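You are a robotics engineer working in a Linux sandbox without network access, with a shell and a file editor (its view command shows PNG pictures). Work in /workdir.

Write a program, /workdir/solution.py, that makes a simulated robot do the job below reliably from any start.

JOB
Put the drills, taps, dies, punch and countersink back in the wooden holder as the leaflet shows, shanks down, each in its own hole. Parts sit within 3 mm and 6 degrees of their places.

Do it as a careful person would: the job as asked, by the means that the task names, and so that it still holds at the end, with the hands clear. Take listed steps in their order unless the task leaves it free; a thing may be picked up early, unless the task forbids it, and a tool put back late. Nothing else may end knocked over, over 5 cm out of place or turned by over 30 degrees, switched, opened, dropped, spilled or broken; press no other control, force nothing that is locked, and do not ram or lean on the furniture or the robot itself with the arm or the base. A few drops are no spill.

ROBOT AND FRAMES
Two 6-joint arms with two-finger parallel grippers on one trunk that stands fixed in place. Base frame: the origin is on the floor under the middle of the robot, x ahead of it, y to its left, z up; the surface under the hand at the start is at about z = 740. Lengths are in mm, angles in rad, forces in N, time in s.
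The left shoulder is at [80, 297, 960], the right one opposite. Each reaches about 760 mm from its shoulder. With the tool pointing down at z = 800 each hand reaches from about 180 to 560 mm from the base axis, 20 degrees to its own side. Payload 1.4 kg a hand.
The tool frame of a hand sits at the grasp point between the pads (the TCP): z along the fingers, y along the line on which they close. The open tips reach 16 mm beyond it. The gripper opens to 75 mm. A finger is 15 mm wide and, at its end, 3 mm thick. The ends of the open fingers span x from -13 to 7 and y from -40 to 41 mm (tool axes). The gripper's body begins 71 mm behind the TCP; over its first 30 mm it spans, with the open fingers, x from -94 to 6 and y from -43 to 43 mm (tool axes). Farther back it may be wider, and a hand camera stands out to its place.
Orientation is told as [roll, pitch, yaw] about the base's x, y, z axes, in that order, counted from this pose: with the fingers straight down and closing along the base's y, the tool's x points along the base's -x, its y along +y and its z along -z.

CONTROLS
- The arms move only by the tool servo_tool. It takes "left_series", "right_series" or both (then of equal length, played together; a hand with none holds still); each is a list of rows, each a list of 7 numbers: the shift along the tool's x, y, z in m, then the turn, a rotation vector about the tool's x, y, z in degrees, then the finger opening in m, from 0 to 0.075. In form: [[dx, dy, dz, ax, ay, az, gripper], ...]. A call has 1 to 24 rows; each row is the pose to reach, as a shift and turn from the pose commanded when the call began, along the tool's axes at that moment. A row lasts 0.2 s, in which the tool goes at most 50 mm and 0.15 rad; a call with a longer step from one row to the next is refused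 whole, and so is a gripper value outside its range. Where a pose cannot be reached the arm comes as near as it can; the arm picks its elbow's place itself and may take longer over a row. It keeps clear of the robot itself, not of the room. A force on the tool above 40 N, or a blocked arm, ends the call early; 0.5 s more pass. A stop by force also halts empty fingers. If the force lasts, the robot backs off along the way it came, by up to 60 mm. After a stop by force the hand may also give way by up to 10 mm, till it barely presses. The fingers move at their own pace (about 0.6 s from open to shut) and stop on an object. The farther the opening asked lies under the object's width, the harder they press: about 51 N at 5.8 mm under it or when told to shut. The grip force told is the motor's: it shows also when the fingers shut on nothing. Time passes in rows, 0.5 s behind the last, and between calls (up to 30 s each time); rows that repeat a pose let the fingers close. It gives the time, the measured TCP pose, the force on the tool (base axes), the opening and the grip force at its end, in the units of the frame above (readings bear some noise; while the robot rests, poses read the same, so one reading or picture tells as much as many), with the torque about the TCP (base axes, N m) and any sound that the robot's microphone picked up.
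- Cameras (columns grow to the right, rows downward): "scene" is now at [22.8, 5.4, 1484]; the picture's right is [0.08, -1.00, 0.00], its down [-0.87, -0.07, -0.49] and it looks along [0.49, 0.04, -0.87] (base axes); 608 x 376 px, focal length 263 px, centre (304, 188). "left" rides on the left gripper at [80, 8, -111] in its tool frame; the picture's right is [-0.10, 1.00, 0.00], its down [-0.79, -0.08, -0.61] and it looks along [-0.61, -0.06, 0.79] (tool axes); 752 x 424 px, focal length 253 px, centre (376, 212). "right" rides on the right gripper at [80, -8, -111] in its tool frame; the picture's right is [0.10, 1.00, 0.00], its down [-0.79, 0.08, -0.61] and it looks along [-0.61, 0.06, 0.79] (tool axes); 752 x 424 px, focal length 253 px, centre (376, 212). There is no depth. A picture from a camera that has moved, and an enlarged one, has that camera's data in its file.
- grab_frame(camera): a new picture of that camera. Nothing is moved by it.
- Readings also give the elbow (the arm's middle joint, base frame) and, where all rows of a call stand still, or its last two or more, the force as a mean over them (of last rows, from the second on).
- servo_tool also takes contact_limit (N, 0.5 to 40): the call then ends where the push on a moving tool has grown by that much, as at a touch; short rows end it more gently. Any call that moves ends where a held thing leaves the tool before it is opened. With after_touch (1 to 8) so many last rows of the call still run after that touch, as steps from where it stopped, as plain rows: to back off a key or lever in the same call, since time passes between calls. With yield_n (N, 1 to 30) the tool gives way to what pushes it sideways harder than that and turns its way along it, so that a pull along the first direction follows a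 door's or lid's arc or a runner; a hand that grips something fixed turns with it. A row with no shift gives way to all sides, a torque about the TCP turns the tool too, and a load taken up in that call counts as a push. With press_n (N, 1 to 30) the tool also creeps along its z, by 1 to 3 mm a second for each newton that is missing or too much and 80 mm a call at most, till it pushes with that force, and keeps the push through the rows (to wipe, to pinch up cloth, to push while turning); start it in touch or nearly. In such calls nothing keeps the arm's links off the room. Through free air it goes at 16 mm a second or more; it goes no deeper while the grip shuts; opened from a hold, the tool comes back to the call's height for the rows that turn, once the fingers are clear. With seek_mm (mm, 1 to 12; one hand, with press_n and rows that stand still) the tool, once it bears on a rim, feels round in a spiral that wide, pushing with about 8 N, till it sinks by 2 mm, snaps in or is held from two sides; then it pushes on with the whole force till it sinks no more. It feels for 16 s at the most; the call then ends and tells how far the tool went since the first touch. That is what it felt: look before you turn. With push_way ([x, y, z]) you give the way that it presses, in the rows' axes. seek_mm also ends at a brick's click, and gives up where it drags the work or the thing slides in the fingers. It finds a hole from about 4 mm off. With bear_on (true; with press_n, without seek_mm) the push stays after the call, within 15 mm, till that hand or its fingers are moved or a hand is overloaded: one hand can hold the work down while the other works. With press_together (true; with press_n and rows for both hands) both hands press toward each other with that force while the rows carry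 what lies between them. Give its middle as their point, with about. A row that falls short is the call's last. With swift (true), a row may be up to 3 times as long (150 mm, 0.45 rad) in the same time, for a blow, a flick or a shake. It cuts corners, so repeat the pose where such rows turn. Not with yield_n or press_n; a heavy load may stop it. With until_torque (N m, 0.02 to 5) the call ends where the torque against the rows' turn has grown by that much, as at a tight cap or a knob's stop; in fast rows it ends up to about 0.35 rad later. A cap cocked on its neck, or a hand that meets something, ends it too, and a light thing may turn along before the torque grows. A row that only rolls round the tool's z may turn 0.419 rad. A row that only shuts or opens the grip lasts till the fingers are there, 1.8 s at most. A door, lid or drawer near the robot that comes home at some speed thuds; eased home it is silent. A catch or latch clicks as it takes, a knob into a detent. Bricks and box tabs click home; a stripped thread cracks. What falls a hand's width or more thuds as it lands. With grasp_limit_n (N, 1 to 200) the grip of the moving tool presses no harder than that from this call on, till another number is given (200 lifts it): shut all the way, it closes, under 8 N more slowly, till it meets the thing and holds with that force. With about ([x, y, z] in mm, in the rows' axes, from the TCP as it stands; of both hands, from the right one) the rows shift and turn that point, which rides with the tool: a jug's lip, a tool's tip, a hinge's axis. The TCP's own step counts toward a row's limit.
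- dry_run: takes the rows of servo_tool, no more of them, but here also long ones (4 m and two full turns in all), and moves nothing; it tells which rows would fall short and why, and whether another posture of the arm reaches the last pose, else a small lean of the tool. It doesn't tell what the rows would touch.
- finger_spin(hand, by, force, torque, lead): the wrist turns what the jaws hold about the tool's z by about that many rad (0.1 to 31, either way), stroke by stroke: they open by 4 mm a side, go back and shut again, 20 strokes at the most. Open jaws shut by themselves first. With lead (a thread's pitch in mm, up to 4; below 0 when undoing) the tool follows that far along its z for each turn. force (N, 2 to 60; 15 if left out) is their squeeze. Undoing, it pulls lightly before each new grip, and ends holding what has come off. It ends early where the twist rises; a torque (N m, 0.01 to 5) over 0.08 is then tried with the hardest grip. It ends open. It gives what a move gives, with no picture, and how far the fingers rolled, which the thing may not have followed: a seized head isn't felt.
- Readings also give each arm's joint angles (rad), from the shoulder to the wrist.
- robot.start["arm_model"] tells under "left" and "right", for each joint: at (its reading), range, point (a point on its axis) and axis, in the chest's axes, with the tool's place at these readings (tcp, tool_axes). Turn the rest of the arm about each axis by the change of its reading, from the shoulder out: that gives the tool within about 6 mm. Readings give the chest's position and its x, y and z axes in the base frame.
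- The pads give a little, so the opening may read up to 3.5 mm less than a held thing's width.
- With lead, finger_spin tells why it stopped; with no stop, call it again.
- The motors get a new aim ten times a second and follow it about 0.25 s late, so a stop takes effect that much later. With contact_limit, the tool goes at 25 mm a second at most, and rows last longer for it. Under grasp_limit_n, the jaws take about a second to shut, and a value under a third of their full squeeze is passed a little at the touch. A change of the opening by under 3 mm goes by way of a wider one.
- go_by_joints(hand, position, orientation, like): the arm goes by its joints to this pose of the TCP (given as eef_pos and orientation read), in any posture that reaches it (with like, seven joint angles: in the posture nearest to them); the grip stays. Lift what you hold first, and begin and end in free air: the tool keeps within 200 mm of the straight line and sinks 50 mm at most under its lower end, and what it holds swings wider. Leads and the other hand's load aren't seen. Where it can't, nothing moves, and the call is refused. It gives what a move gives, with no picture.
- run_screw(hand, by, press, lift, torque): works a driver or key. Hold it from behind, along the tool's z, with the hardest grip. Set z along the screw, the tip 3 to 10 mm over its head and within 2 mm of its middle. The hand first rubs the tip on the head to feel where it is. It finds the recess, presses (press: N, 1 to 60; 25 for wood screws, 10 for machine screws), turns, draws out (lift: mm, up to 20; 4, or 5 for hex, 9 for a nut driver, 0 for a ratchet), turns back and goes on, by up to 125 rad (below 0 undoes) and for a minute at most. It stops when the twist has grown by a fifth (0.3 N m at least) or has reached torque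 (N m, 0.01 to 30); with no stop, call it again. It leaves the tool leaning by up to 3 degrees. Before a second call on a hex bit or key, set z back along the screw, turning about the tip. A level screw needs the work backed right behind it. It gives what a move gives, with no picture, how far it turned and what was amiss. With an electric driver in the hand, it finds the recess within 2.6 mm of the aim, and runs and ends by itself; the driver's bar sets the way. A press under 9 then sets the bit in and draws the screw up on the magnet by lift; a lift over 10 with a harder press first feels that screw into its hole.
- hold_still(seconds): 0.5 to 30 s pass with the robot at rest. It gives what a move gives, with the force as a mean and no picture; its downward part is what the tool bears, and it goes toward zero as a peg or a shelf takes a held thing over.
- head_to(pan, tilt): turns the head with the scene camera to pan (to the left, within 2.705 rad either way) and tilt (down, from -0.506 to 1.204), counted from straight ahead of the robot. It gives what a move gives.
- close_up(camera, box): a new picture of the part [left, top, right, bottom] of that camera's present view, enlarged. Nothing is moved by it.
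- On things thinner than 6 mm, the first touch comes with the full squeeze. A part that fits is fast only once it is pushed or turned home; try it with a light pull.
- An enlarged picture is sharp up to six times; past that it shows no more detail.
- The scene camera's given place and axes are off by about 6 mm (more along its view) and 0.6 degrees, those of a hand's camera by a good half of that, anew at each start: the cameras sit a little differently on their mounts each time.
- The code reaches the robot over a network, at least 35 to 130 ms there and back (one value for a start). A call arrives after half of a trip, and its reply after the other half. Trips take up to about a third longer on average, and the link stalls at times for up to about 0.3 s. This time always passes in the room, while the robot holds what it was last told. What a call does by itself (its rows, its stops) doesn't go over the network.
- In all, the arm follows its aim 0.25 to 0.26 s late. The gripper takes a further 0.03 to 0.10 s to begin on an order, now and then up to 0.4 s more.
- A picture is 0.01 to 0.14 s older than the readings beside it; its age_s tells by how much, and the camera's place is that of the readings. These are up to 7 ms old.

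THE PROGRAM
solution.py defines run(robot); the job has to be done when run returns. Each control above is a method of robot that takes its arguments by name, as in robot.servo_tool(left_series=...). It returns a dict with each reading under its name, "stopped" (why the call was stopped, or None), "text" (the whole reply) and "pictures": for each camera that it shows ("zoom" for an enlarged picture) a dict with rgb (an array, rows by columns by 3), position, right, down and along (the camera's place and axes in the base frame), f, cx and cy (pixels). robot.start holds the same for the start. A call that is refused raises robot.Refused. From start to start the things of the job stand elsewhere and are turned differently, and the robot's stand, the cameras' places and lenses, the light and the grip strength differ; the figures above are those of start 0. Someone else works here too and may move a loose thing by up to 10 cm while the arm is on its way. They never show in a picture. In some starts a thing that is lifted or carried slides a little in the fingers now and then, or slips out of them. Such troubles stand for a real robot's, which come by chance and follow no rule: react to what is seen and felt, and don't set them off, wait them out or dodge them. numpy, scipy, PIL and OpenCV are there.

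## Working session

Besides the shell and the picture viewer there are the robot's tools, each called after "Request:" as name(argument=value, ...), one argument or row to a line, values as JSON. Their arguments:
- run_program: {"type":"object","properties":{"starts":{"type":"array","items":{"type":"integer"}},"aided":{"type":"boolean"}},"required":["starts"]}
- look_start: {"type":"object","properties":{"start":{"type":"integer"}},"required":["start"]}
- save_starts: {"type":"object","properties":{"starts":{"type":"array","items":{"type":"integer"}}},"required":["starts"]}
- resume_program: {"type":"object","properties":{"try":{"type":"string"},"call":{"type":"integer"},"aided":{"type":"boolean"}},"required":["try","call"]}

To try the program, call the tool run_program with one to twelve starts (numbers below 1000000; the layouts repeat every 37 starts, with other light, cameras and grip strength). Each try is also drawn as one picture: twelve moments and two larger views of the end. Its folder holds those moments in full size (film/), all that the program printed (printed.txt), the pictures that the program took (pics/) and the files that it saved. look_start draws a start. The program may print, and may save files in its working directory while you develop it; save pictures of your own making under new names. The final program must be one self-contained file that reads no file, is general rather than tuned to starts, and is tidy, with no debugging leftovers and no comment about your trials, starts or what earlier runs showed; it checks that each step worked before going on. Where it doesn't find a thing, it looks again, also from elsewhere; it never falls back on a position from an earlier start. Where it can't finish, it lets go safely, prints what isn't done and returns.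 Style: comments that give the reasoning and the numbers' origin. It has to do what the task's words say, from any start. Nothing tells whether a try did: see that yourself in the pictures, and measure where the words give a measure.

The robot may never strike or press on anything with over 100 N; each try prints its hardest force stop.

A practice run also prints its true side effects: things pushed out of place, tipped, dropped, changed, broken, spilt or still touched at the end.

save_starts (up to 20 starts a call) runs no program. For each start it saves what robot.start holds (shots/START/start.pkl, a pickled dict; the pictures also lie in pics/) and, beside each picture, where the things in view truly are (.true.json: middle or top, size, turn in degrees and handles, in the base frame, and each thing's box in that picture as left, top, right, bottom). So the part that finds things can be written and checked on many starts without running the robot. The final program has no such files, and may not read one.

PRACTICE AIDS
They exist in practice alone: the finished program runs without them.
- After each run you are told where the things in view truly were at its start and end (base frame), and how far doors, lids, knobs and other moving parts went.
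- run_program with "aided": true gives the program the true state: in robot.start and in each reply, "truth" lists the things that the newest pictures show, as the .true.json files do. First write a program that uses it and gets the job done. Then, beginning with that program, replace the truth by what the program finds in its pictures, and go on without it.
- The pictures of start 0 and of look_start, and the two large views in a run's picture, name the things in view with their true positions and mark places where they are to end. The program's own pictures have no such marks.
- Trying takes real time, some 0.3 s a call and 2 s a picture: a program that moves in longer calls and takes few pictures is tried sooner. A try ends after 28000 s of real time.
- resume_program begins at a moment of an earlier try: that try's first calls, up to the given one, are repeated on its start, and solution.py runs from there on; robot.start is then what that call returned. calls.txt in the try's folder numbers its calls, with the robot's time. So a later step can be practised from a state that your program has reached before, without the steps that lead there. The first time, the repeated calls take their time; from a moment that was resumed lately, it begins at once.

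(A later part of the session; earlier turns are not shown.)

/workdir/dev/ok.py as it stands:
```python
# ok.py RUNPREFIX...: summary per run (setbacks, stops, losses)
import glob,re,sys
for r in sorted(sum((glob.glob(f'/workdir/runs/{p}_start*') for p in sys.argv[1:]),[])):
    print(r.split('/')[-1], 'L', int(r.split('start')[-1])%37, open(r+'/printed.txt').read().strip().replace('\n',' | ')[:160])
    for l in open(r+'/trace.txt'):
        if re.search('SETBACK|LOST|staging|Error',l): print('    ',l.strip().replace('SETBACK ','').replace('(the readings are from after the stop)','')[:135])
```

```bash
cd /workdir/dev; cat build.sh; wc src/*.py; python3 ok.py 035
```

```text
#!/bin/bash
cd /workdir; cat dev/src/*.py > dev/lib.py; cp dev/lib.py solution.py
[ -n "$1" ] && cat "$1" >> solution.py
python3 -m py_compile solution.py
    15     43    426 src/05_trace.py
   146    565   4781 src/10_geometry.py
   193   1269  10167 src/20_edges.py
   404   2930  21572 src/30_things.py
   233   1564  13035 src/40_arm.py
   320   2137  18141 src/50_bench.py
   154   1111   8698 src/55_strays.py
   326   2519  18841 src/60_moves.py
   547   3298  27847 src/70_job.py
  2338  15436 123508 total
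035_start137 L 26 All the parts are in the holder. | calls 544 clock 439 real 580 seated 14 setbacks 0 lost 0
035_start139 L 28 All the parts are in the holder. | calls 477 clock 392 real 491 seated 14 setbacks 0 lost 0
035_start141 L 30 All the parts are in the holder. | calls 504 clock 402 real 521 seated 14 setbacks 0 lost 0
035_start142 L 31 All the parts are in the holder. | calls 505 clock 415 real 524 seated 14 setbacks 0 lost 0
035_start144 L 33 All the parts are in the holder. | calls 545 clock 481 real 619 seated 14 setbacks 0 lost 0
035_start145 L 34 All the parts are in the holder. | calls 714 clock 527 real 764 seated 14 setbacks 2 lost 0
     #665 the M8 die does not go into its hole
     #667 the M8 die cannot be put in as it is held
035_start147 L 36 All the parts are in the holder. | calls 471 clock 385 real 496 seated 14 setbacks 0 lost 0
```

```bash
cd /workdir/dev; cat src/05_trace.py src/10_geometry.py src/20_edges.py; ls src
```

```text
TRACE = []


def trace(*items):
    import numpy

    def show(item):
        if isinstance(item, (list, tuple)):
            return "[" + " ".join(show(i) for i in item) + "]"
        if isinstance(item, numpy.ndarray):
            return show(item.tolist())
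        return f"{item:.2f}".rstrip("0").rstrip(".") if isinstance(item, (float, numpy.floating)) else str(item)
    TRACE.append(" ".join(show(i) for i in items))


from contextlib import suppress
from functools import lru_cache
from itertools import islice, product

import cv2
import numpy as np
from scipy.linalg import block_diag
from scipy.spatial import ConvexHull
from scipy.spatial.distance import cdist
from scipy.spatial.transform import Rotation

UP = np.array([0.0, 0.0, 1.0])
TOOL_DOWN = np.diag([-1.0, 1.0, -1.0])      # the tool's axes at orientation zero


# ---------------------------------------------------------------------------------------
# Poses (4 x 4 matrices, lengths in mm) and convex solids
# ---------------------------------------------------------------------------------------

def frame(axes=None, origin=(0, 0, 0)):
    pose = np.eye(4)
    if axes is not None:
        pose[:3, :3] = axes
    pose[:3, 3] = origin
    return pose


def turn(vector):
    return cv2.Rodrigues(np.asarray(vector, float))[0]


def turn_vector(axes):
    return Rotation.from_matrix(axes).as_rotvec()


def inverse(pose):
    return frame(pose[:3, :3].T, -pose[:3, :3].T @ pose[:3, 3])


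def carry(pose, points):
    return np.asarray(points, float) @ pose[:3, :3].T + pose[:3, 3]


def flat_frame(x, y, z, yaw=0.0):
    return frame(turn([0, 0, yaw]), (x, y, z))


def flat_frames(spots, yaws):
    """flat_frame() for rows of (x, y, z) and their yaws."""
    poses = np.tile(np.eye(4), (len(spots), 1, 1))
    poses[:, 0, 0] = poses[:, 1, 1] = np.cos(yaws)
    poses[:, 1, 0], poses[:, 0, 1] = np.sin(yaws), -np.sin(yaws)
    poses[:, :3, 3] = spots
    return poses


def facing(feet, axes, eye):
    """Poses of round things with these feet and axes, spun so that the eye lies toward their -x."""
    axes = np.broadcast_to(axes, feet.shape)
    across = unit(np.cross(axes, feet - eye))
    poses = np.tile(np.eye(4), (len(feet), 1, 1))
    poses[:, :3] = np.stack([np.cross(across, axes), across, axes, feet], axis=-1)
    return poses


def tilt(pose):
    """Degrees between the pose's z and the vertical."""
    return np.degrees(np.arccos(np.clip(pose[2, 2], -1, 1)))


def lies(pose):
    return bool(tilt(pose) > 45)


def bearing(vectors):
    return np.arctan2(vectors[..., 1], vectors[..., 0])


def nudged(pose, step):
    """The pose shifted by step[:3] and turned about its origin by step[3:] (base axes)."""
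    return frame(turn(step[3:]) @ pose[:3, :3], pose[:3, 3] + step[:3])


def offset(pose, target):
    """The step that nudged() needs to take pose to target."""
    return np.r_[target[:3, 3] - pose[:3, 3], turn_vector(target[:3, :3] @ pose[:3, :3].T)]


def shifted(pose, shift):
    return frame(pose[:3, :3], pose[:3, 3] + shift)


def hand_axes(heading, lean):
    """Tool axes with level jaws: the fingers lean by `lean` degrees from straight down
    toward `heading` (degrees from the base's x); the camera trails behind them."""
    return turn([0, 0, np.radians(heading)]) @ turn([0, -np.radians(lean), 0]) @ TOOL_DOWN


def unit(vectors):
    return vectors / np.maximum(np.linalg.norm(vectors, axis=-1, keepdims=True), 1e-9)


def norm(vector):
    return float(np.linalg.norm(vector))


def ring(count):
    """Level unit vectors all round."""
    angles = (np.arange(count) + 0.5) * 2 * np.pi / count
    return np.c_[np.cos(angles), np.sin(angles), np.zeros(count)]


def lattice(*axes):
    """All combinations of the axes' values, as rows."""
    return np.stack(np.meshgrid(*axes, indexing="ij"), -1).reshape(-1, len(axes)).astype(float)


def steps(half, step):
    """Values from -half to half, zero among them."""
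    count = int(half / step + 1e-6)
    return step * np.arange(-count, count + 1)


class Solid:
    """The convex hull of some corners, kept as its faces' planes."""

    def __init__(self, corners):
        self.corners = np.reshape(corners, (-1, 3))
        planes = np.unique(ConvexHull(self.corners).equations.round(4), axis=0)
        self.normals, self.levels = planes[:, :3], planes[:, 3]
        self.low, self.high = self.corners.min(axis=0), self.corners.max(axis=0)

    def clearance(self, points, enough):
        """The points' least distance from it (a little too small at its edges), up to `enough`."""
        near = points[np.all((points > self.low - enough) & (points < self.high + enough), axis=1)]
        return (near @ self.normals.T + self.levels).max(axis=1).min(initial=enough)

    def hides(self, eye, points, margin=1.0):
        """Whether the lines of sight to the points pass through it, widened by margin."""
        outside = self.normals @ eye + self.levels - margin
        rate = (points - eye) @ self.normals.T
        crossing = -outside / np.where(np.abs(rate) < 1e-9, 1e-9, rate)
        enters = np.where(rate < 0, crossing, 0).max(axis=1)
        return enters < np.where(rate >= 0, crossing, 1).min(axis=1).clip(max=1)


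# ---------------------------------------------------------------------------------------
# Pictures, and matching known edges to them
# ---------------------------------------------------------------------------------------

LIGHT, BLUE, WARM = 0, 1, 2     # channels: brightness, blue (paper on wood), red less blue
ANY = (LIGHT, 0)                # an edge that may show as any change of colour


class View:
    """A picture with its lens. `camera` is the camera's pose, as told until it is fitted."""

    def __init__(self, picture):
        self.rgb = picture["rgb"].astype(np.float32)
        self.size = np.array(self.rgb.shape[1::-1])
        self.f = picture["f"]
        self.centre = np.array([picture["cx"], picture["cy"]]) - 0.5    # in array indices
        axes = np.array([picture["right"], picture["down"], picture["along"]]).T
        self.camera = frame(Rotation.from_matrix(axes).as_matrix(), picture["position"])
        smooth = cv2.GaussianBlur(self.rgb, (0, 0), 0.7)
        self.channels = np.dstack([smooth.mean(axis=2), smooth[..., 2],
                                   smooth[..., 0] - smooth[..., 2]])
        self.covered = np.zeros(self.rgb.shape[:2], np.uint8)

    @property
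    def eye(self):
        return self.camera[:3, 3]

    def project(self, points, camera=None):
        """Pixels of the points; those behind the lens are sent far outside the picture."""
        camera = self.camera if camera is None else camera
        local = (points - camera[:3, 3]) @ camera[:3, :3]
        pixels = self.centre + self.f * local[..., :2] / np.maximum(local[..., 2:], 1.0)
        return np.where(local[..., 2:] > 15, pixels, -1e4)

    def shows(self, pixels, margin=2):
        return np.all((pixels >= margin) & (pixels < self.size - 1 - margin), axis=-1)

    def cover(self, corners):
        """Mark what a convex body hides, so that scan() leaves it out."""
        outline = self.project(corners)
        outline = outline[outline[:, 0] > -1e4].round().astype(np.int32)
        if len(outline) > 2:
            cv2.fillConvexPoly(self.covered, cv2.convexHull(outline), 1)

    def sample(self, pixels):
        if not len(pixels):
            return np.zeros(pixels.shape[:-1] + (3,))
        return cv2.remap(self.channels, pixels.astype(np.float32), None, cv2.INTER_LINEAR,
                         borderMode=cv2.BORDER_REPLICATE)


class Edges:
    """Points on a thing's edges, each with the edge's direction, the way to its inner side,
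    the channel that shows it, whether that rises (1) or falls (-1) toward the inside or may
    do either (0), and a weight."""

    def __init__(self, rows=()):
        self.rows = np.vstack([np.zeros((0, 12)), *rows])
        self.points, self.along, self.inward = np.split(self.rows[:, :9], 3, axis=1)
        self.channel = self.rows[:, 9].astype(int)
        self.rise, self.weight = self.rows[:, 10], self.rows[:, 11]

    def __len__(self):
        return len(self.rows)

    def only(self, keep):
        return Edges([self.rows[keep]])

    def thinned(self, count):
        """About `count` points of equal weight that stand for all."""
        total = np.cumsum(self.weight)
        picks = np.searchsorted(total, (np.arange(count) + 0.5) / count * total[-1])
        return self.only(np.unique(picks))

    def evenly(self, count):
        """About `count` of its points, whatever their weight."""
        return self.only(np.unique(np.linspace(0, len(self) - 1, count).round().astype(int)))

    def placed(self, pose):
        axes = pose[:3, :3].T
        return Edges([np.c_[carry(pose, self.points), self.along @ axes, self.inward @ axes,
                            self.rows[:, 9:]]])


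def edge_rows(points, along, inward, sense, weight):
    same = np.ones((len(points), 1))
    return np.c_[points, same * along, same * inward, same * [*sense, weight]]


def line_edge(start, end, inward, sense, spacing=2.5, weight=1.0):
    start, end = np.asarray(start, float), np.asarray(end, float)
    count = max(2, int(norm(end - start) / spacing))
    share = (np.arange(count)[:, None] + 1.0) / (count + 1)      # corners are left out
    return edge_rows(start + share * (end - start), unit(end - start), inward, sense, weight)


def circle_edge(centre, radius, sense, count, weight=1.0):
    out = ring(count)
    return edge_rows(centre + radius * out, np.cross(UP, out), -out, sense, weight)


def contrast(edges, inner, outer):
    """How well pairs of colours (edge points by samples by channels) suit the edges: as it
    is, and relative to the brightness, so that light and shade count alike."""
    change = inner - outer
    named = np.take_along_axis(change, edges.channel[:, None, None], 2)[..., 0]
    rise = edges.rise[:, None]
    change = np.where(rise == 0, np.hypot(change[..., LIGHT], change[..., WARM]), named * rise)
    return change, change / ((inner + outer)[..., LIGHT] / 2 + 20)


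def scan(view, edges, poses, width, toll=0.0):
    """Score many poses of a thing, from about 0 to 1, by the colours `width` mm to both sides
    of its edges. That finds it from up to `width` off, as a start for fit_edges()."""
    covered = cv2.dilate(view.covered, np.ones((5, 5), np.uint8))
    colours = np.where(covered[..., None], np.nan, view.channels)
    colours = np.pad(colours, ((1, 1), (1, 1), (0, 0)), constant_values=np.nan)
    lens = np.array([[view.f, 0, view.centre[0] + 1.5], [0, view.f, view.centre[1] + 1.5], [0, 0, 1]])
    lens = lens @ inverse(view.camera)[:3]
    sides = [np.c_[edges.points + s * width * edges.inward, np.ones(len(edges))] for s in (1, -1)]
    scores = []
    for batch in np.array_split(poses, 1 + len(poses) * len(edges) // 200000):
        matrices = (lens @ batch).transpose(1, 2, 0).astype(np.float32)
        pair = []
        for points in sides:
            across, down, depth = points.astype(np.float32) @ matrices
            depth = np.maximum(depth, 1e-3)
            pair.append(colours[np.clip(down / depth, 0, view.size[1] + 1).astype(int),
                                np.clip(across / depth, 0, view.size[0] + 1).astype(int)])
        # Grain and stains give contrasts of some 0.03; a true edge's is mostly over 0.2.
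        fits = np.clip(contrast(edges, *pair)[1] / 0.2, -1, 1) - 0.15 * (edges.rise == 0)[:, None]
        scores.append(np.sign(edges.weight) @ np.nan_to_num(fits - toll) / max(len(edges), 1))
    return np.concatenate(scores)


def find_edges(view, edges, camera, reach):
    """Search `reach` pixels to both sides of each edge point. Gives the pixels found, the
    edges' normals there, how far off they lay, and weights that are zero where nothing shows."""
    pixels = view.project(edges.points, camera)
    along = view.project(edges.points + 0.1 * edges.along, camera) - pixels
    inward = view.project(edges.points + 0.1 * edges.inward, camera) - pixels
    normals = unit(along[:, ::-1] * [1, -1])
    normals *= np.where(np.sum(normals * inward, 1) < 0, -1, 1)[:, None]
    way = steps(reach + 0.5, 0.5)
    spots = pixels[:, None] + way[None, :, None] * normals[:, None]
    slope, relative = contrast(edges, *(view.sample(spots + s * normals[:, None]) for s in (1.1, -1.1)))
    peak = (slope[:, 1:-1] >= slope[:, :-2]) & (slope[:, 1:-1] > slope[:, 2:])
    favour = np.exp(-0.5 * (way[1:-1] / reach) ** 2)
    best = np.argmax(np.where(peak, relative[:, 1:-1] * favour, -1), axis=1)
    index = np.arange(len(best))
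    before, top, after = (slope[index, best + k] for k in range(3))
    fine = 0.25 * (before - after) / np.minimum(before - 2 * top + after, -1e-6)
    off = way[best + 1] + np.clip(fine, -0.25, 0.25)
    found = pixels + off[:, None] * normals
    # Grain and wood figure give slopes up to about 0.035; true edges 0.1 and more.
    weights = np.clip((relative[index, best + 1] - 0.035) / 0.1, 0, 1) * peak[index, best] * view.shows(found)
    return found, normals, off, weights * edges.weight


def fit_edges(sightings, place, start, prior, first, guess=None):
    """Fit parameters so that the edges of each (view, edges) meet the picture's. place(parameters)
    gives the camera's pose in the frame of each; prior is the inverse covariance round `start`.
    The search begins `first` pixels of a plain picture wide, from the cameras `guess` if given.
    Gives the parameters, their covariance, and for each sighting the share of edges met."""
    views, models = zip(*sightings)
    owner = np.concatenate([np.full(len(edges), index) for index, edges in enumerate(models)])
    # Blur makes bright things look a pixel or so too wide: each sighting may swell or shrink.
    count, swell = len(start), np.eye(len(models))[owner]
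    start, prior = np.r_[start, np.zeros(len(models))], block_diag(prior, np.eye(len(models)))
    values = start
    for reaches in np.geomspace([first * v.f / 253 for v in views], [1.7 + v.f / 1000 for v in views], 4):
        cameras, guess, reach = guess or place(values[:count]), None, reaches[owner]
        hits = map(find_edges, views, models, cameras, reaches)
        found, normals, off, weights = (np.concatenate(column) for column in zip(*hits))

        def misses(trial):
            pixels = map(View.project, views, [edges.points for edges in models], place(trial[:count]))
            return np.sum((np.vstack(list(pixels)) - found) * normals, axis=1) + swell @ trial[count:]

        miss = misses(values)
        slopes = np.array([misses(values + 1e-5 * e) - miss for e in np.eye(len(values))]).T / 1e-5
        for _ in range(4):
            robust = weights / (1 + (off / (0.35 * reach)) ** 2) ** 2
            # Neighbouring points err alike, so each counts as good to one pixel only.
            information = prior + slopes.T @ (robust[:, None] * slopes)
            step = -np.linalg.solve(information, slopes.T @ (robust * miss) + prior @ (values - start))
            values = values + step
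            off = miss = miss + slopes @ step
    wanted = np.concatenate([edges.weight for edges in models])
    met = np.minimum(2 * weights, wanted) * (np.abs(miss) < 0.5 * reach)
    return values[:count], np.linalg.inv(information)[:count, :count], met @ swell / (wanted @ swell)


05_trace.py
10_geometry.py
20_edges.py
30_things.py
40_arm.py
50_bench.py
55_strays.py
60_moves.py
70_job.py
```

```bash
cd /workdir/dev; cat src/30_things.py
```

```text
# ---------------------------------------------------------------------------------------
# The things of the job, measured in enlarged pictures. Heights count from the bench.
# ---------------------------------------------------------------------------------------

BENCH_Z = 740.0

# The holder's frame: origin under the M8 tap's hole, x toward the leaflet, y to the left.
COLUMNS = (0.0, -46.0, -98.0, -156.0, -210.0)
DRILL_ROW, TAP_ROW, DIE_ROW = 42.0, 0.0, -48.0
UPPER_TIER, LOWER_TIER = 31.0, 19.0
HOLDER_LEFT, HOLDER_RIGHT = 25.8, -233.9
HOLDER_FRONT, HOLDER_STEP, HOLDER_BACK = -86.0, -20.0, 61.7
BENCH_FRONT, BENCH_BACK, BENCH_LEFT = -233.0, 230.0, 270.0
BENCH_RIGHT = -485.0                        # beyond it lie the neighbour's things
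CHAMFER = 1.1                               # at the mouth of every hole and pocket
BORE_PLAY, POCKET_PLAY = 0.72, 1.47         # on the diameter
BORE_FLOOR, POCKET_FLOOR = 8.0, 14.0
LABELS = (                                  # x, y, height, size along x, size along y
    *((25.3, y, UPPER_TIER, 9.3, 20.1) for y in COLUMNS[:4]),
    *((-78.2, y, LOWER_TIER, 12.2, 30.1) for y in COLUMNS[:4]),
    (25.3, COLUMNS[4], UPPER_TIER, 9.3, 32.2), (-12.8, COLUMNS[4], UPPER_TIER, 9.3, 22.2))

# The wash rack's frame: origin under its middle, x along it. Each of its holes is bored for
# one shank, so a part's hole belongs to the rack's shape.
RACK_LENGTH, RACK_WIDTH = 216.0, 80.0
RACK_TOP, RACK_FLOOR, RACK_PLAY = 25.0, 5.0, 1.6

# The leaflet's frame: origin in the middle of its lower edge. It leans back by 15 degrees.
LEAFLET_WIDTH, LEAFLET_HEIGHT, LEAFLET_LEAN, LEAFLET_DEPTH = 420.0, 295.0, 79.0, 121.0

# A finger's sections in the tool's axes: z, how far it reaches toward -x, its thickness.
FINGER = ((16, -6, 3), (0, -23, 7), (-25, -49, 12), (-48, -80, 21), (-55, -98, 24), (-68, -98, 24))
FINGER_BACK = 6.5                           # the straight edge that faces the camera

EDGE_ON = 0.11      # seen under this angle (rad), the two sides of a label lie two pixels apart


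def block(x, y, z):
    """The 2 x 2 x 2 corners of a box (or one layer of them)."""
    return np.array([[[(a, b, c) for b in y] for a in x] for c in z], float)


def gripper_blocks(gap):
    """The gripper as convex blocks: ten of the fingers, then the body, its two motors, the
    camera and its stalk."""
    blocks = [np.concatenate([block((reach, FINGER_BACK), (s * gap / 2, s * (gap / 2 + thick)), (z,))
                              for z, reach, thick in FINGER[i:i + 2]])
              for i in range(len(FINGER) - 1) for s in (-1, 1)]
    camera = [[[(x, y, z) for y in (-24, 24)] for x, z in pair]
              for pair in (((86, -111), (100, -129)), ((69, -124), (82, -142)))]
    return blocks + [block((-100, 6), (-43, 43), (-62, -92)), block((-77, -17), (-30, 30), (-92, -200)),
                     block((-130, -77), (-30, 30), (-130, -190)), np.array(camera, float),
                     block((-17, 70), (-14, 14), (-118, -134))]


@lru_cache(maxsize=None)
def gripper_solids(gap):
    return [Solid(corners) for corners in gripper_blocks(gap)]


@lru_cache(maxsize=None)
def gripper_skin(gap):
    """Points on the gripper's surface, closest at the fingers' ends."""
    points = []
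    for index, corners in enumerate(gripper_blocks(gap)):
        spacing = 5 if index < 4 else 12
        inner = True
        for axis in range(3):
            low, high = np.split(corners, 2, axis)
            count = 2 + int(np.linalg.norm(high - low, axis=-1).max() / spacing)
            share = np.linspace(0, 1, count).reshape([-1 if a == axis else 1 for a in range(4)])
            corners = low + share * (high - low)
            inner = inner & (share > 0) & (share < 1)
        points.append(corners[~inner[..., 0]])
    return np.vstack(points)


def finger_edges(gap):
    """The ends of the open fingers as their own camera sees them, in the tool's frame."""
    rows = []
    for s in (-1, 1):
        inner, out, dark = s * (gap / 2 + 0.1), np.array([0, s, 0]), (LIGHT, -1)
        rows += [line_edge((6, inner, 16), (6, inner + 2.6 * s, 16), (0, 0, -1), dark, 0.4),
                 line_edge((6, inner + 2.7 * s, 16), (6, inner + 5.5 * s, 0), -out, dark, 1),
                 line_edge((6, inner, 16.4), (-4.5, inner, 16.4), out, dark, 1),
                 line_edge((-6.5, inner, 15), (-15.5, inner, 5), out, dark, 1)]
    return Edges(rows)


def top_rim(left, right, front, back, height, eye, against, sides="fblr", spacing=6.0):
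    """The rim of a block's top. Where it hides the side under it, it stands against the
    background in the sense `against`; elsewhere the top is the brighter face."""
    rows = []
    for side, start, end, inward in (("f", (front, left), (front, right), (1, 0, 0)),
                                     ("b", (back, left), (back, right), (-1, 0, 0)),
                                     ("l", (front, left), (back, left), (0, -1, 0)),
                                     ("r", (front, right), (back, right), (0, 1, 0))):
        if side in sides:
            hidden = (eye[:2] - start) @ inward[:2] > 0
            rim = line_edge((*start, height), (*end, height), inward, against if hidden else ANY, spacing)
            if not hidden:
                rim[elevation(rim, eye) > EDGE_ON, 9:11] = LIGHT, 1
            rows.append(rim[elevation(rim, eye) > EDGE_ON / 4] if hidden else rim)
    return rows


def elevation(rows, eye):
    """The sine of the angle over the level from which the eye sees each of these edge points."""
    return unit(eye - rows[:, :3])[:, 2]


def uprights(corners, eye):
    """The two upright edges of a block that stand against the background. They take the place
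    of the marks on its top when those are seen edge on."""
    low, high = corners.min(axis=0), corners.max(axis=0)
    rows = []
    for x, y in product((0, 1), repeat=2):
        corner = np.array([(low, high)[x][0], (low, high)[y][1], 0])
        faces = (eye - corner)[:2] * [2 * x - 1, 2 * y - 1] > 0
        if faces[0] != faces[1]:
            inward = (0, 1 - 2 * y, 0) if faces[0] else (1 - 2 * x, 0, 0)
            edge = line_edge(corner + low[2] * UP, corner + high[2] * UP, inward, ANY, 1.5)
            rows.append(edge[elevation(edge, eye) < 3 * EDGE_ON])
    return rows


def doubt(level, height=0.01, tilt=1e-4, yaw=1e-4):
    """The covariance of a step for nudged(), from standard deviations in mm and rad."""
    return np.diag([level, level, height, tilt, tilt, yaw]) ** 2


class Thing:
    """Something with a pose (None while unknown), that pose's covariance, convex solids, and
    edges(eye), which gives what shows from an eye in its own frame."""
    pose = None
    spread = None
    solids = ()

    def marks(self, eye):
        """The edges by which scan() tells it from other things."""
        return self.edges(eye)


class Surroundings(Thing):
    """What lies round the holder, in its frame: the bench, the wall with the door's frame to the
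    left, the wall behind, and on the right the neighbour's parts and leaflet."""
    solids = [Solid(block(*box)) for box in (
        ((-400, 400), (-900, 600), (-100, 0)), ((-700, 400), (330, 600), (0, 800)),
        ((BENCH_BACK, 400), (-900, 600), (0, 800)), ((BENCH_FRONT, 400), (-900, BENCH_RIGHT), (0, 42)),
        ((70, 400), (-900, -500), (0, 300)))]

    def on_bench(self, points, margin):
        """Which points are over our part of the bench, by that margin."""
        x, y, _ = carry(inverse(self.pose), points).T
        return np.min([x - BENCH_FRONT, BENCH_BACK - x, y - BENCH_RIGHT, BENCH_LEFT - y], axis=0) > margin


class Leaflet(Thing):
    solids = [Solid([(x, y, z) for y in (-LEAFLET_WIDTH / 2, LEAFLET_WIDTH / 2)
                     for x, z in ((0, 0), (LEAFLET_LEAN, LEAFLET_HEIGHT), (LEAFLET_DEPTH, 0))])]
    votes = 0.0     # for each pose that it may have, summed over the pictures

    def edges(self, eye):
        """Its face's rim: brighter than the wall, and warmer than the bench."""
        top, half = np.array([LEAFLET_LEAN, 0, LEAFLET_HEIGHT]), np.array([0, LEAFLET_WIDTH / 2, 0])
        rows = [line_edge(-half, half, unit(top), (WARM, 1), 12),
                line_edge(top - half, top + half, -unit(top), (LIGHT, 1), 12)]
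        rows += [line_edge(s * half + 0.2 * top, s * half + top, (0, -s, 0), (LIGHT, 1), 6) for s in (-1, 1)]
        return Edges(rows)


class Holder(Thing):
    def __init__(self, parts):
        self.parts = parts
        width = (HOLDER_RIGHT, HOLDER_LEFT)
        self.solids = [Solid(block((HOLDER_STEP, HOLDER_BACK), width, (0, UPPER_TIER))),
                       Solid(block((HOLDER_FRONT, HOLDER_STEP), width, (0, LOWER_TIER)))]

    def edges(self, eye):
        rows = []
        for x, y, z, deep, wide in LABELS:
            for s in (-1, 1):
                rows += [line_edge((x + s * deep / 2, y - wide / 2, z), (x + s * deep / 2, y + wide / 2, z),
                                   (-s, 0, 0), (BLUE, 1)),
                         line_edge((x - deep / 2, y + s * wide / 2, z), (x + deep / 2, y + s * wide / 2, z),
                                   (0, -s, 0), (BLUE, 1))]
        for part in self.parts:
            if part.place != "seat":
                play, count = (POCKET_PLAY, 24) if part.kind == "die" else (BORE_PLAY, 16)
                rows.append(circle_edge(part.seat - CHAMFER * UP, part.shank + play / 2, (LIGHT, -1), count))
        rows = [mark[elevation(mark, eye) > EDGE_ON] for mark in rows]
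        sides = (HOLDER_LEFT, HOLDER_RIGHT)
        rows += top_rim(*sides, HOLDER_STEP, HOLDER_BACK, UPPER_TIER, eye, (WARM, 1))
        rows += top_rim(*sides, HOLDER_FRONT, HOLDER_STEP, LOWER_TIER, eye, (WARM, 1), "flr")
        for front, heights in ((HOLDER_FRONT, (0, LOWER_TIER)), (HOLDER_STEP, (LOWER_TIER, UPPER_TIER))):
            rows += uprights(block((front, HOLDER_BACK), sides, heights).reshape(-1, 3), eye)
        return Edges(rows)

    @staticmethod
    def outline():
        """For a first, coarse search: wood inside its rim and none outside, from any side."""
        above = np.array([-30.0, -100.0, 500.0])
        return Edges(top_rim(HOLDER_LEFT, HOLDER_RIGHT, HOLDER_FRONT, HOLDER_BACK, LOWER_TIER, above,
                             (WARM, 1), spacing=18))


class Rack(Thing):
    def __init__(self, parts):
        self.parts = [part for part in parts if part.slot is not None]
        self.solids = [Solid(block(np.array([-0.5, 0.5]) * RACK_LENGTH, np.array([-0.5, 0.5]) * RACK_WIDTH,
                                   (0, RACK_TOP)))]

    def put(self, pose):
        """Note its pose, and with it that of the parts in it."""
        self.pose = pose
        for part in self.parts:
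            if part.place == "rack":
                part.pose = None if pose is None else pose @ frame(None, part.slot)

    def edges(self, eye):
        rows = top_rim(RACK_WIDTH / 2, -RACK_WIDTH / 2, -RACK_LENGTH / 2, RACK_LENGTH / 2, RACK_TOP,
                       eye, ANY, spacing=4.0)
        for part in self.parts:
            mouth = part.slot + (RACK_TOP - RACK_FLOOR) * UP
            rim = circle_edge(mouth, part.shank + RACK_PLAY / 2, (LIGHT, -1), 12)
            rim = rim[elevation(rim, eye) > EDGE_ON]
            rows.append(rim[(rim[:, :3] - mouth) @ (eye - mouth) > 0] if part.place == "rack" else rim)
        return Edges(rows + uprights(self.solids[0].corners, eye))

    def marks(self, eye):
        """Its top is warmer in colour than the bench, and its holes are dark."""
        above = np.array([0.0, 0.0, 500.0])
        rows = top_rim(RACK_WIDTH / 2, -RACK_WIDTH / 2, -RACK_LENGTH / 2, RACK_LENGTH / 2, RACK_TOP,
                       above, (WARM, 1), spacing=16)
        rows += [circle_edge(part.slot + (RACK_TOP - RACK_FLOOR) * UP, 5.0, (LIGHT, -1), 4)
                 for part in self.parts]
        return Edges(rows)


class Part(Thing):
    """A round part, in a frame with the origin in the middle of its foot and z along it.
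    outline lists (height, radius); up to the height `plain` it is a smooth cylinder. seat is
    the mouth of its hole in the holder's frame, slot its foot's place in the rack's."""

    def __init__(self, name, kind, outline, plain, row, column, slot=None):
        self.name, self.kind, self.plain = name, kind, plain
        self.outline = np.array(outline, float)
        self.length, self.radius = self.outline[-1, 0], self.outline[:, 1].max()
        self.shank = self.outline[0, 1]
        self.seat = np.array([row, COLUMNS[column], LOWER_TIER if kind == "die" else UPPER_TIER])
        self.depth = self.seat[2] - (POCKET_FLOOR if kind == "die" else BORE_FLOOR)
        self.slot = None if slot is None else np.array([*slot, RACK_FLOOR])
        self.racked = kind not in ("die", "countersink")      # where it is at first
        self.place = None       # "rack", "loose", "hand", "seat", or None while it is missing
        self.last = None        # where its middle was when it went missing
        self.solids = [Solid(self.rings(self.outline[i:i + 2, 0])) for i in range(len(outline) - 1)
                       if self.outline[i + 1, 0] - self.outline[i, 0] > 1]
        self.skin = self.rings(np.unique(np.r_[self.outline[:, 0], np.arange(0, self.length, 6)]))

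    def middle(self, pose):
        return carry(pose, self.length / 2 * UP)

    def forget(self):
        """It is not where it was thought to be."""
        self.last, self.place, self.pose = self.middle(self.pose), None, None

    def radius_at(self, height):
        return np.interp(height, *self.outline.T)

    def rings(self, heights):
        angles = np.arange(12) * np.pi / 6
        return np.array([(self.radius_at(h) * np.cos(a), self.radius_at(h) * np.sin(a), h)
                         for h in heights for a in angles])

    def edges(self, eye):
        """Its outline as seen from the eye, and the whole rim of a die's face."""
        side = np.cross(UP, unit(eye * [1, 1, 0]))
        # Drills are nearly black, but a held one may stand against its own shadow on the leaflet.
        sense = (LIGHT, -1) if self.kind == "drill" and self.place != "hand" else ANY
        heights = np.unique(np.r_[self.outline[:, 0], self.plain])
        rows = [line_edge(*(h * UP + s * self.radius_at(h) * side for h in (low, high)), -s * side, sense, 1.5)
                for low, high in zip(heights, heights[1:]) if high - low > 3 for s in (-1, 1)]
        faces = np.diff(np.vstack([(0, 0), self.outline, (self.length, 0)]), axis=0)
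        for (height, radius), *pair in zip(self.outline, faces, faces[1:]):
            if height and self.kind == "die":
                rows.append(circle_edge((height - 0.3) * UP, radius - 0.25, sense, 48))     # chamfered
            elif not height or radius == self.radius:
                # A rim stands against the background where just one of its two faces shows.
                rim = circle_edge(height * UP, radius, sense, 48 if radius > 8 else 24)
                sight = eye - rim[:, :3]
                lower, upper = (rise * np.sum(sight * rim[:, 6:9], 1) + flare * sight[:, 2] < 0 for rise, flare in pair)
                rim[:, 8] = np.sign(pair[0][0] - pair[1][0]) * -1
                rows.append(rim[lower != upper])
        rows = np.vstack(rows)
        rows = rows[~np.any([solid.hides(eye, rows[:, :3], -0.5) for solid in self.solids], axis=0)]
        across = unit(np.cross(rows[:, :3] - eye, rows[:, 3:6]))
        rows[:, 6:9] = across * np.sign(np.sum(across * rows[:, 6:9], 1))[:, None]
        if self.kind in ("drill", "tap"):
            rows[rows[:, 2] > self.plain, 11] = 0.15    # flutes and threads make a ragged edge
        return Edges([rows])

    def profile(self, eye):
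        """Its edges, and for a tap, whose bright shank mirrors the background and so hardly shows,
        also lines along the shank on which no thread must be found."""
        rows = [self.edges(eye).rows]
        if self.kind == "tap":
            for swing in (-0.6, 0, 0.6):
                face = self.shank * turn(swing * UP) @ unit(eye * [1, 1, 0])
                rows.append(line_edge(face + (self.plain - 18) * UP, face + (self.plain - 1) * UP, 0.8 * UP, ANY, 1.2, -1))
        return Edges(rows)

    def marks(self, eye):
        """A die may be darker or brighter than the bench, but its cut-out is dark. The
        countersink is gold."""
        rows = self.edges(eye).thinned(36).rows
        if self.kind == "die":
            return Edges([rows, circle_edge(self.length * UP, 0.55 * self.radius, (LIGHT, -1), 12)])
        if self.kind == "countersink":
            rows[:, 9:11] = WARM, 1
        return Edges([rows])

    def warmth(self, view, poses):
        """How much redder than blue its middle half looks at each pose, for its brightness."""
        heights = np.array([[0.25], [0.5], [0.7]]) * self.length
        pixels = view.project(poses[:, None, :3, 3] + heights * poses[:, None, :3, 2])
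        across, down = np.clip(pixels + 0.5, 0, view.size - 1).astype(int).T
        colours = view.channels[down, across].mean(axis=0)
        return colours[:, WARM] / (colours[:, LIGHT] + 20)

    def flanks(self, sunk):
        """Its sides and ends from its -x side and somewhat above, with its foot `sunk` in a hole."""
        sense = (LIGHT, -1) if self.kind == "drill" else ANY
        heights = np.linspace(sunk + 4, self.length - 4, 9)
        rows = [edge_rows(np.c_[0 * heights, s * self.radius_at(heights), heights], UP, (0, -s, 0), sense, 1)
                for s in (-1, 1)]
        for height, s in ((self.length - 1, -1), (0, 1))[:1 if sunk else 2]:
            end = (-0.5 * s * self.radius_at(height), 0, height)
            rows.append(edge_rows(np.array([end] * 3), (0, 1, 0), (s, 0, 1.4 * s), sense, 1))
        return Edges(rows)

    def roughness(self, view, pose, shows):
        """How much more the brightness changes along its flutes or thread than along the same
        stretch from its other end, as a logarithm. shows(points) tells which can be seen."""
        pose = facing(pose[None, :3, 3], pose[:3, 2], view.eye)[0]
        lag = 0.7 if self.kind == "tap" else 0.6 * self.radius     # half a thread's or a flute's width
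        heights, swings = lattice(np.arange(max(self.plain, self.length / 2) + 2, self.length - 5, 0.3), steps(0.6, 0.3)).T
        changes = []
        for stretch in (heights, self.length - lag - heights):
            points = carry(pose, np.c_[-self.shank * np.cos(swings), self.shank * np.sin(swings), stretch])
            points = points[shows(points)]
            if len(points) < 0.3 * len(heights):
                return 0.0
            lower, upper = (view.sample(view.project(points + s * lag * pose[:3, 2])[None])[0, :, LIGHT] for s in (0, 1))
            changes.append(np.median(np.abs(upper - lower) / (upper + lower + 40)) + 0.004)
        return np.log(changes[0] / changes[1])

    def off_colour(self, view, poses):
        """Which of the poses do not have its colour: red or gold, else that of steel."""
        if self.kind == "die":
            return 0.0
        warmth = self.warmth(view, poses)
        return warmth < 0.45 if self.kind in ("punch", "countersink") else warmth > 0.38

    def looks_right(self, view, pose):
        """Whether what has this part's outline at pose also has its cut-out, or its colour."""
        def colours(height, radii):
            points = np.vstack([circle_edge(height * UP, r * self.radius, ANY, 24)[:, :3] for r in radii])
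            return view.sample(view.project(carry(pose, points))[None])[0]

        if self.kind == "die":
            if unit(view.eye - carry(pose, self.length * UP)) @ pose[:3, 2] < 0.12:
                return True     # its face is seen edge on
            face, middle = colours(self.length, (0.75, 0.85)), colours(self.length, (0.25, 0.35, 0.45, 0.55))
            trace("die", np.percentile(middle[:, LIGHT], 15) / np.median(face[:, LIGHT]))
            return np.percentile(middle[:, LIGHT], 15) < 0.75 * np.median(face[:, LIGHT])
        head = np.median(colours(self.plain + 6, (0.3, 0.6)), axis=0)
        trace("gold", head[WARM] / head[LIGHT])
        return self.kind != "countersink" or head[WARM] > 0.6 * head[LIGHT]


def make_parts():
    """The parts in the order of the leaflet's steps."""
    def drill(column, width, length, slot):
        outline = [(0, width / 2), (length - 0.3 * width, width / 2), (length, 0.5)]
        return Part(f"{width} mm drill", "drill", outline, 0.4 * length, DRILL_ROW, column, slot)

    def tap(column, width, shank, neck, length, slot):
        outline = [(0, shank / 2), (neck, shank / 2), (neck + 0.1, width / 2), (length, width / 2)]
        return Part(f"M{width} tap", "tap", outline, neck, TAP_ROW, column, slot)

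    def die(column, thread, width, height):
        outline = [(0, width / 2), (height, width / 2)]
        return Part(f"M{thread} die", "die", outline, height, DIE_ROW, column)

    return [drill(3, 14, 107, (-88, 21)), drill(2, 10.2, 89, (88, 21)),
            drill(1, 8.5, 79, (-44, -21)), drill(0, 6.8, 74, (44, -21)),
            Part("punch", "punch", [(0, 5), (63, 5), (89, 1)], 63, DRILL_ROW, 4, (0, 21)),
            tap(3, 16, 12, 41, 80, (0, -21)), tap(2, 12, 9, 45, 75, (88, -21)),
            tap(1, 10, 7, 45, 70, (44, 21)), tap(0, 8, 6, 34, 56, (-44, 21)),
            Part("countersink", "countersink", [(0, 5), (35.5, 5), (38, 10), (44, 10), (54, 1)],
                 35.5, TAP_ROW, 4, (-88, -21)),
            die(3, 16, 45, 18), die(2, 12, 38, 14), die(1, 10, 30, 11), die(0, 8, 25, 9)]
```

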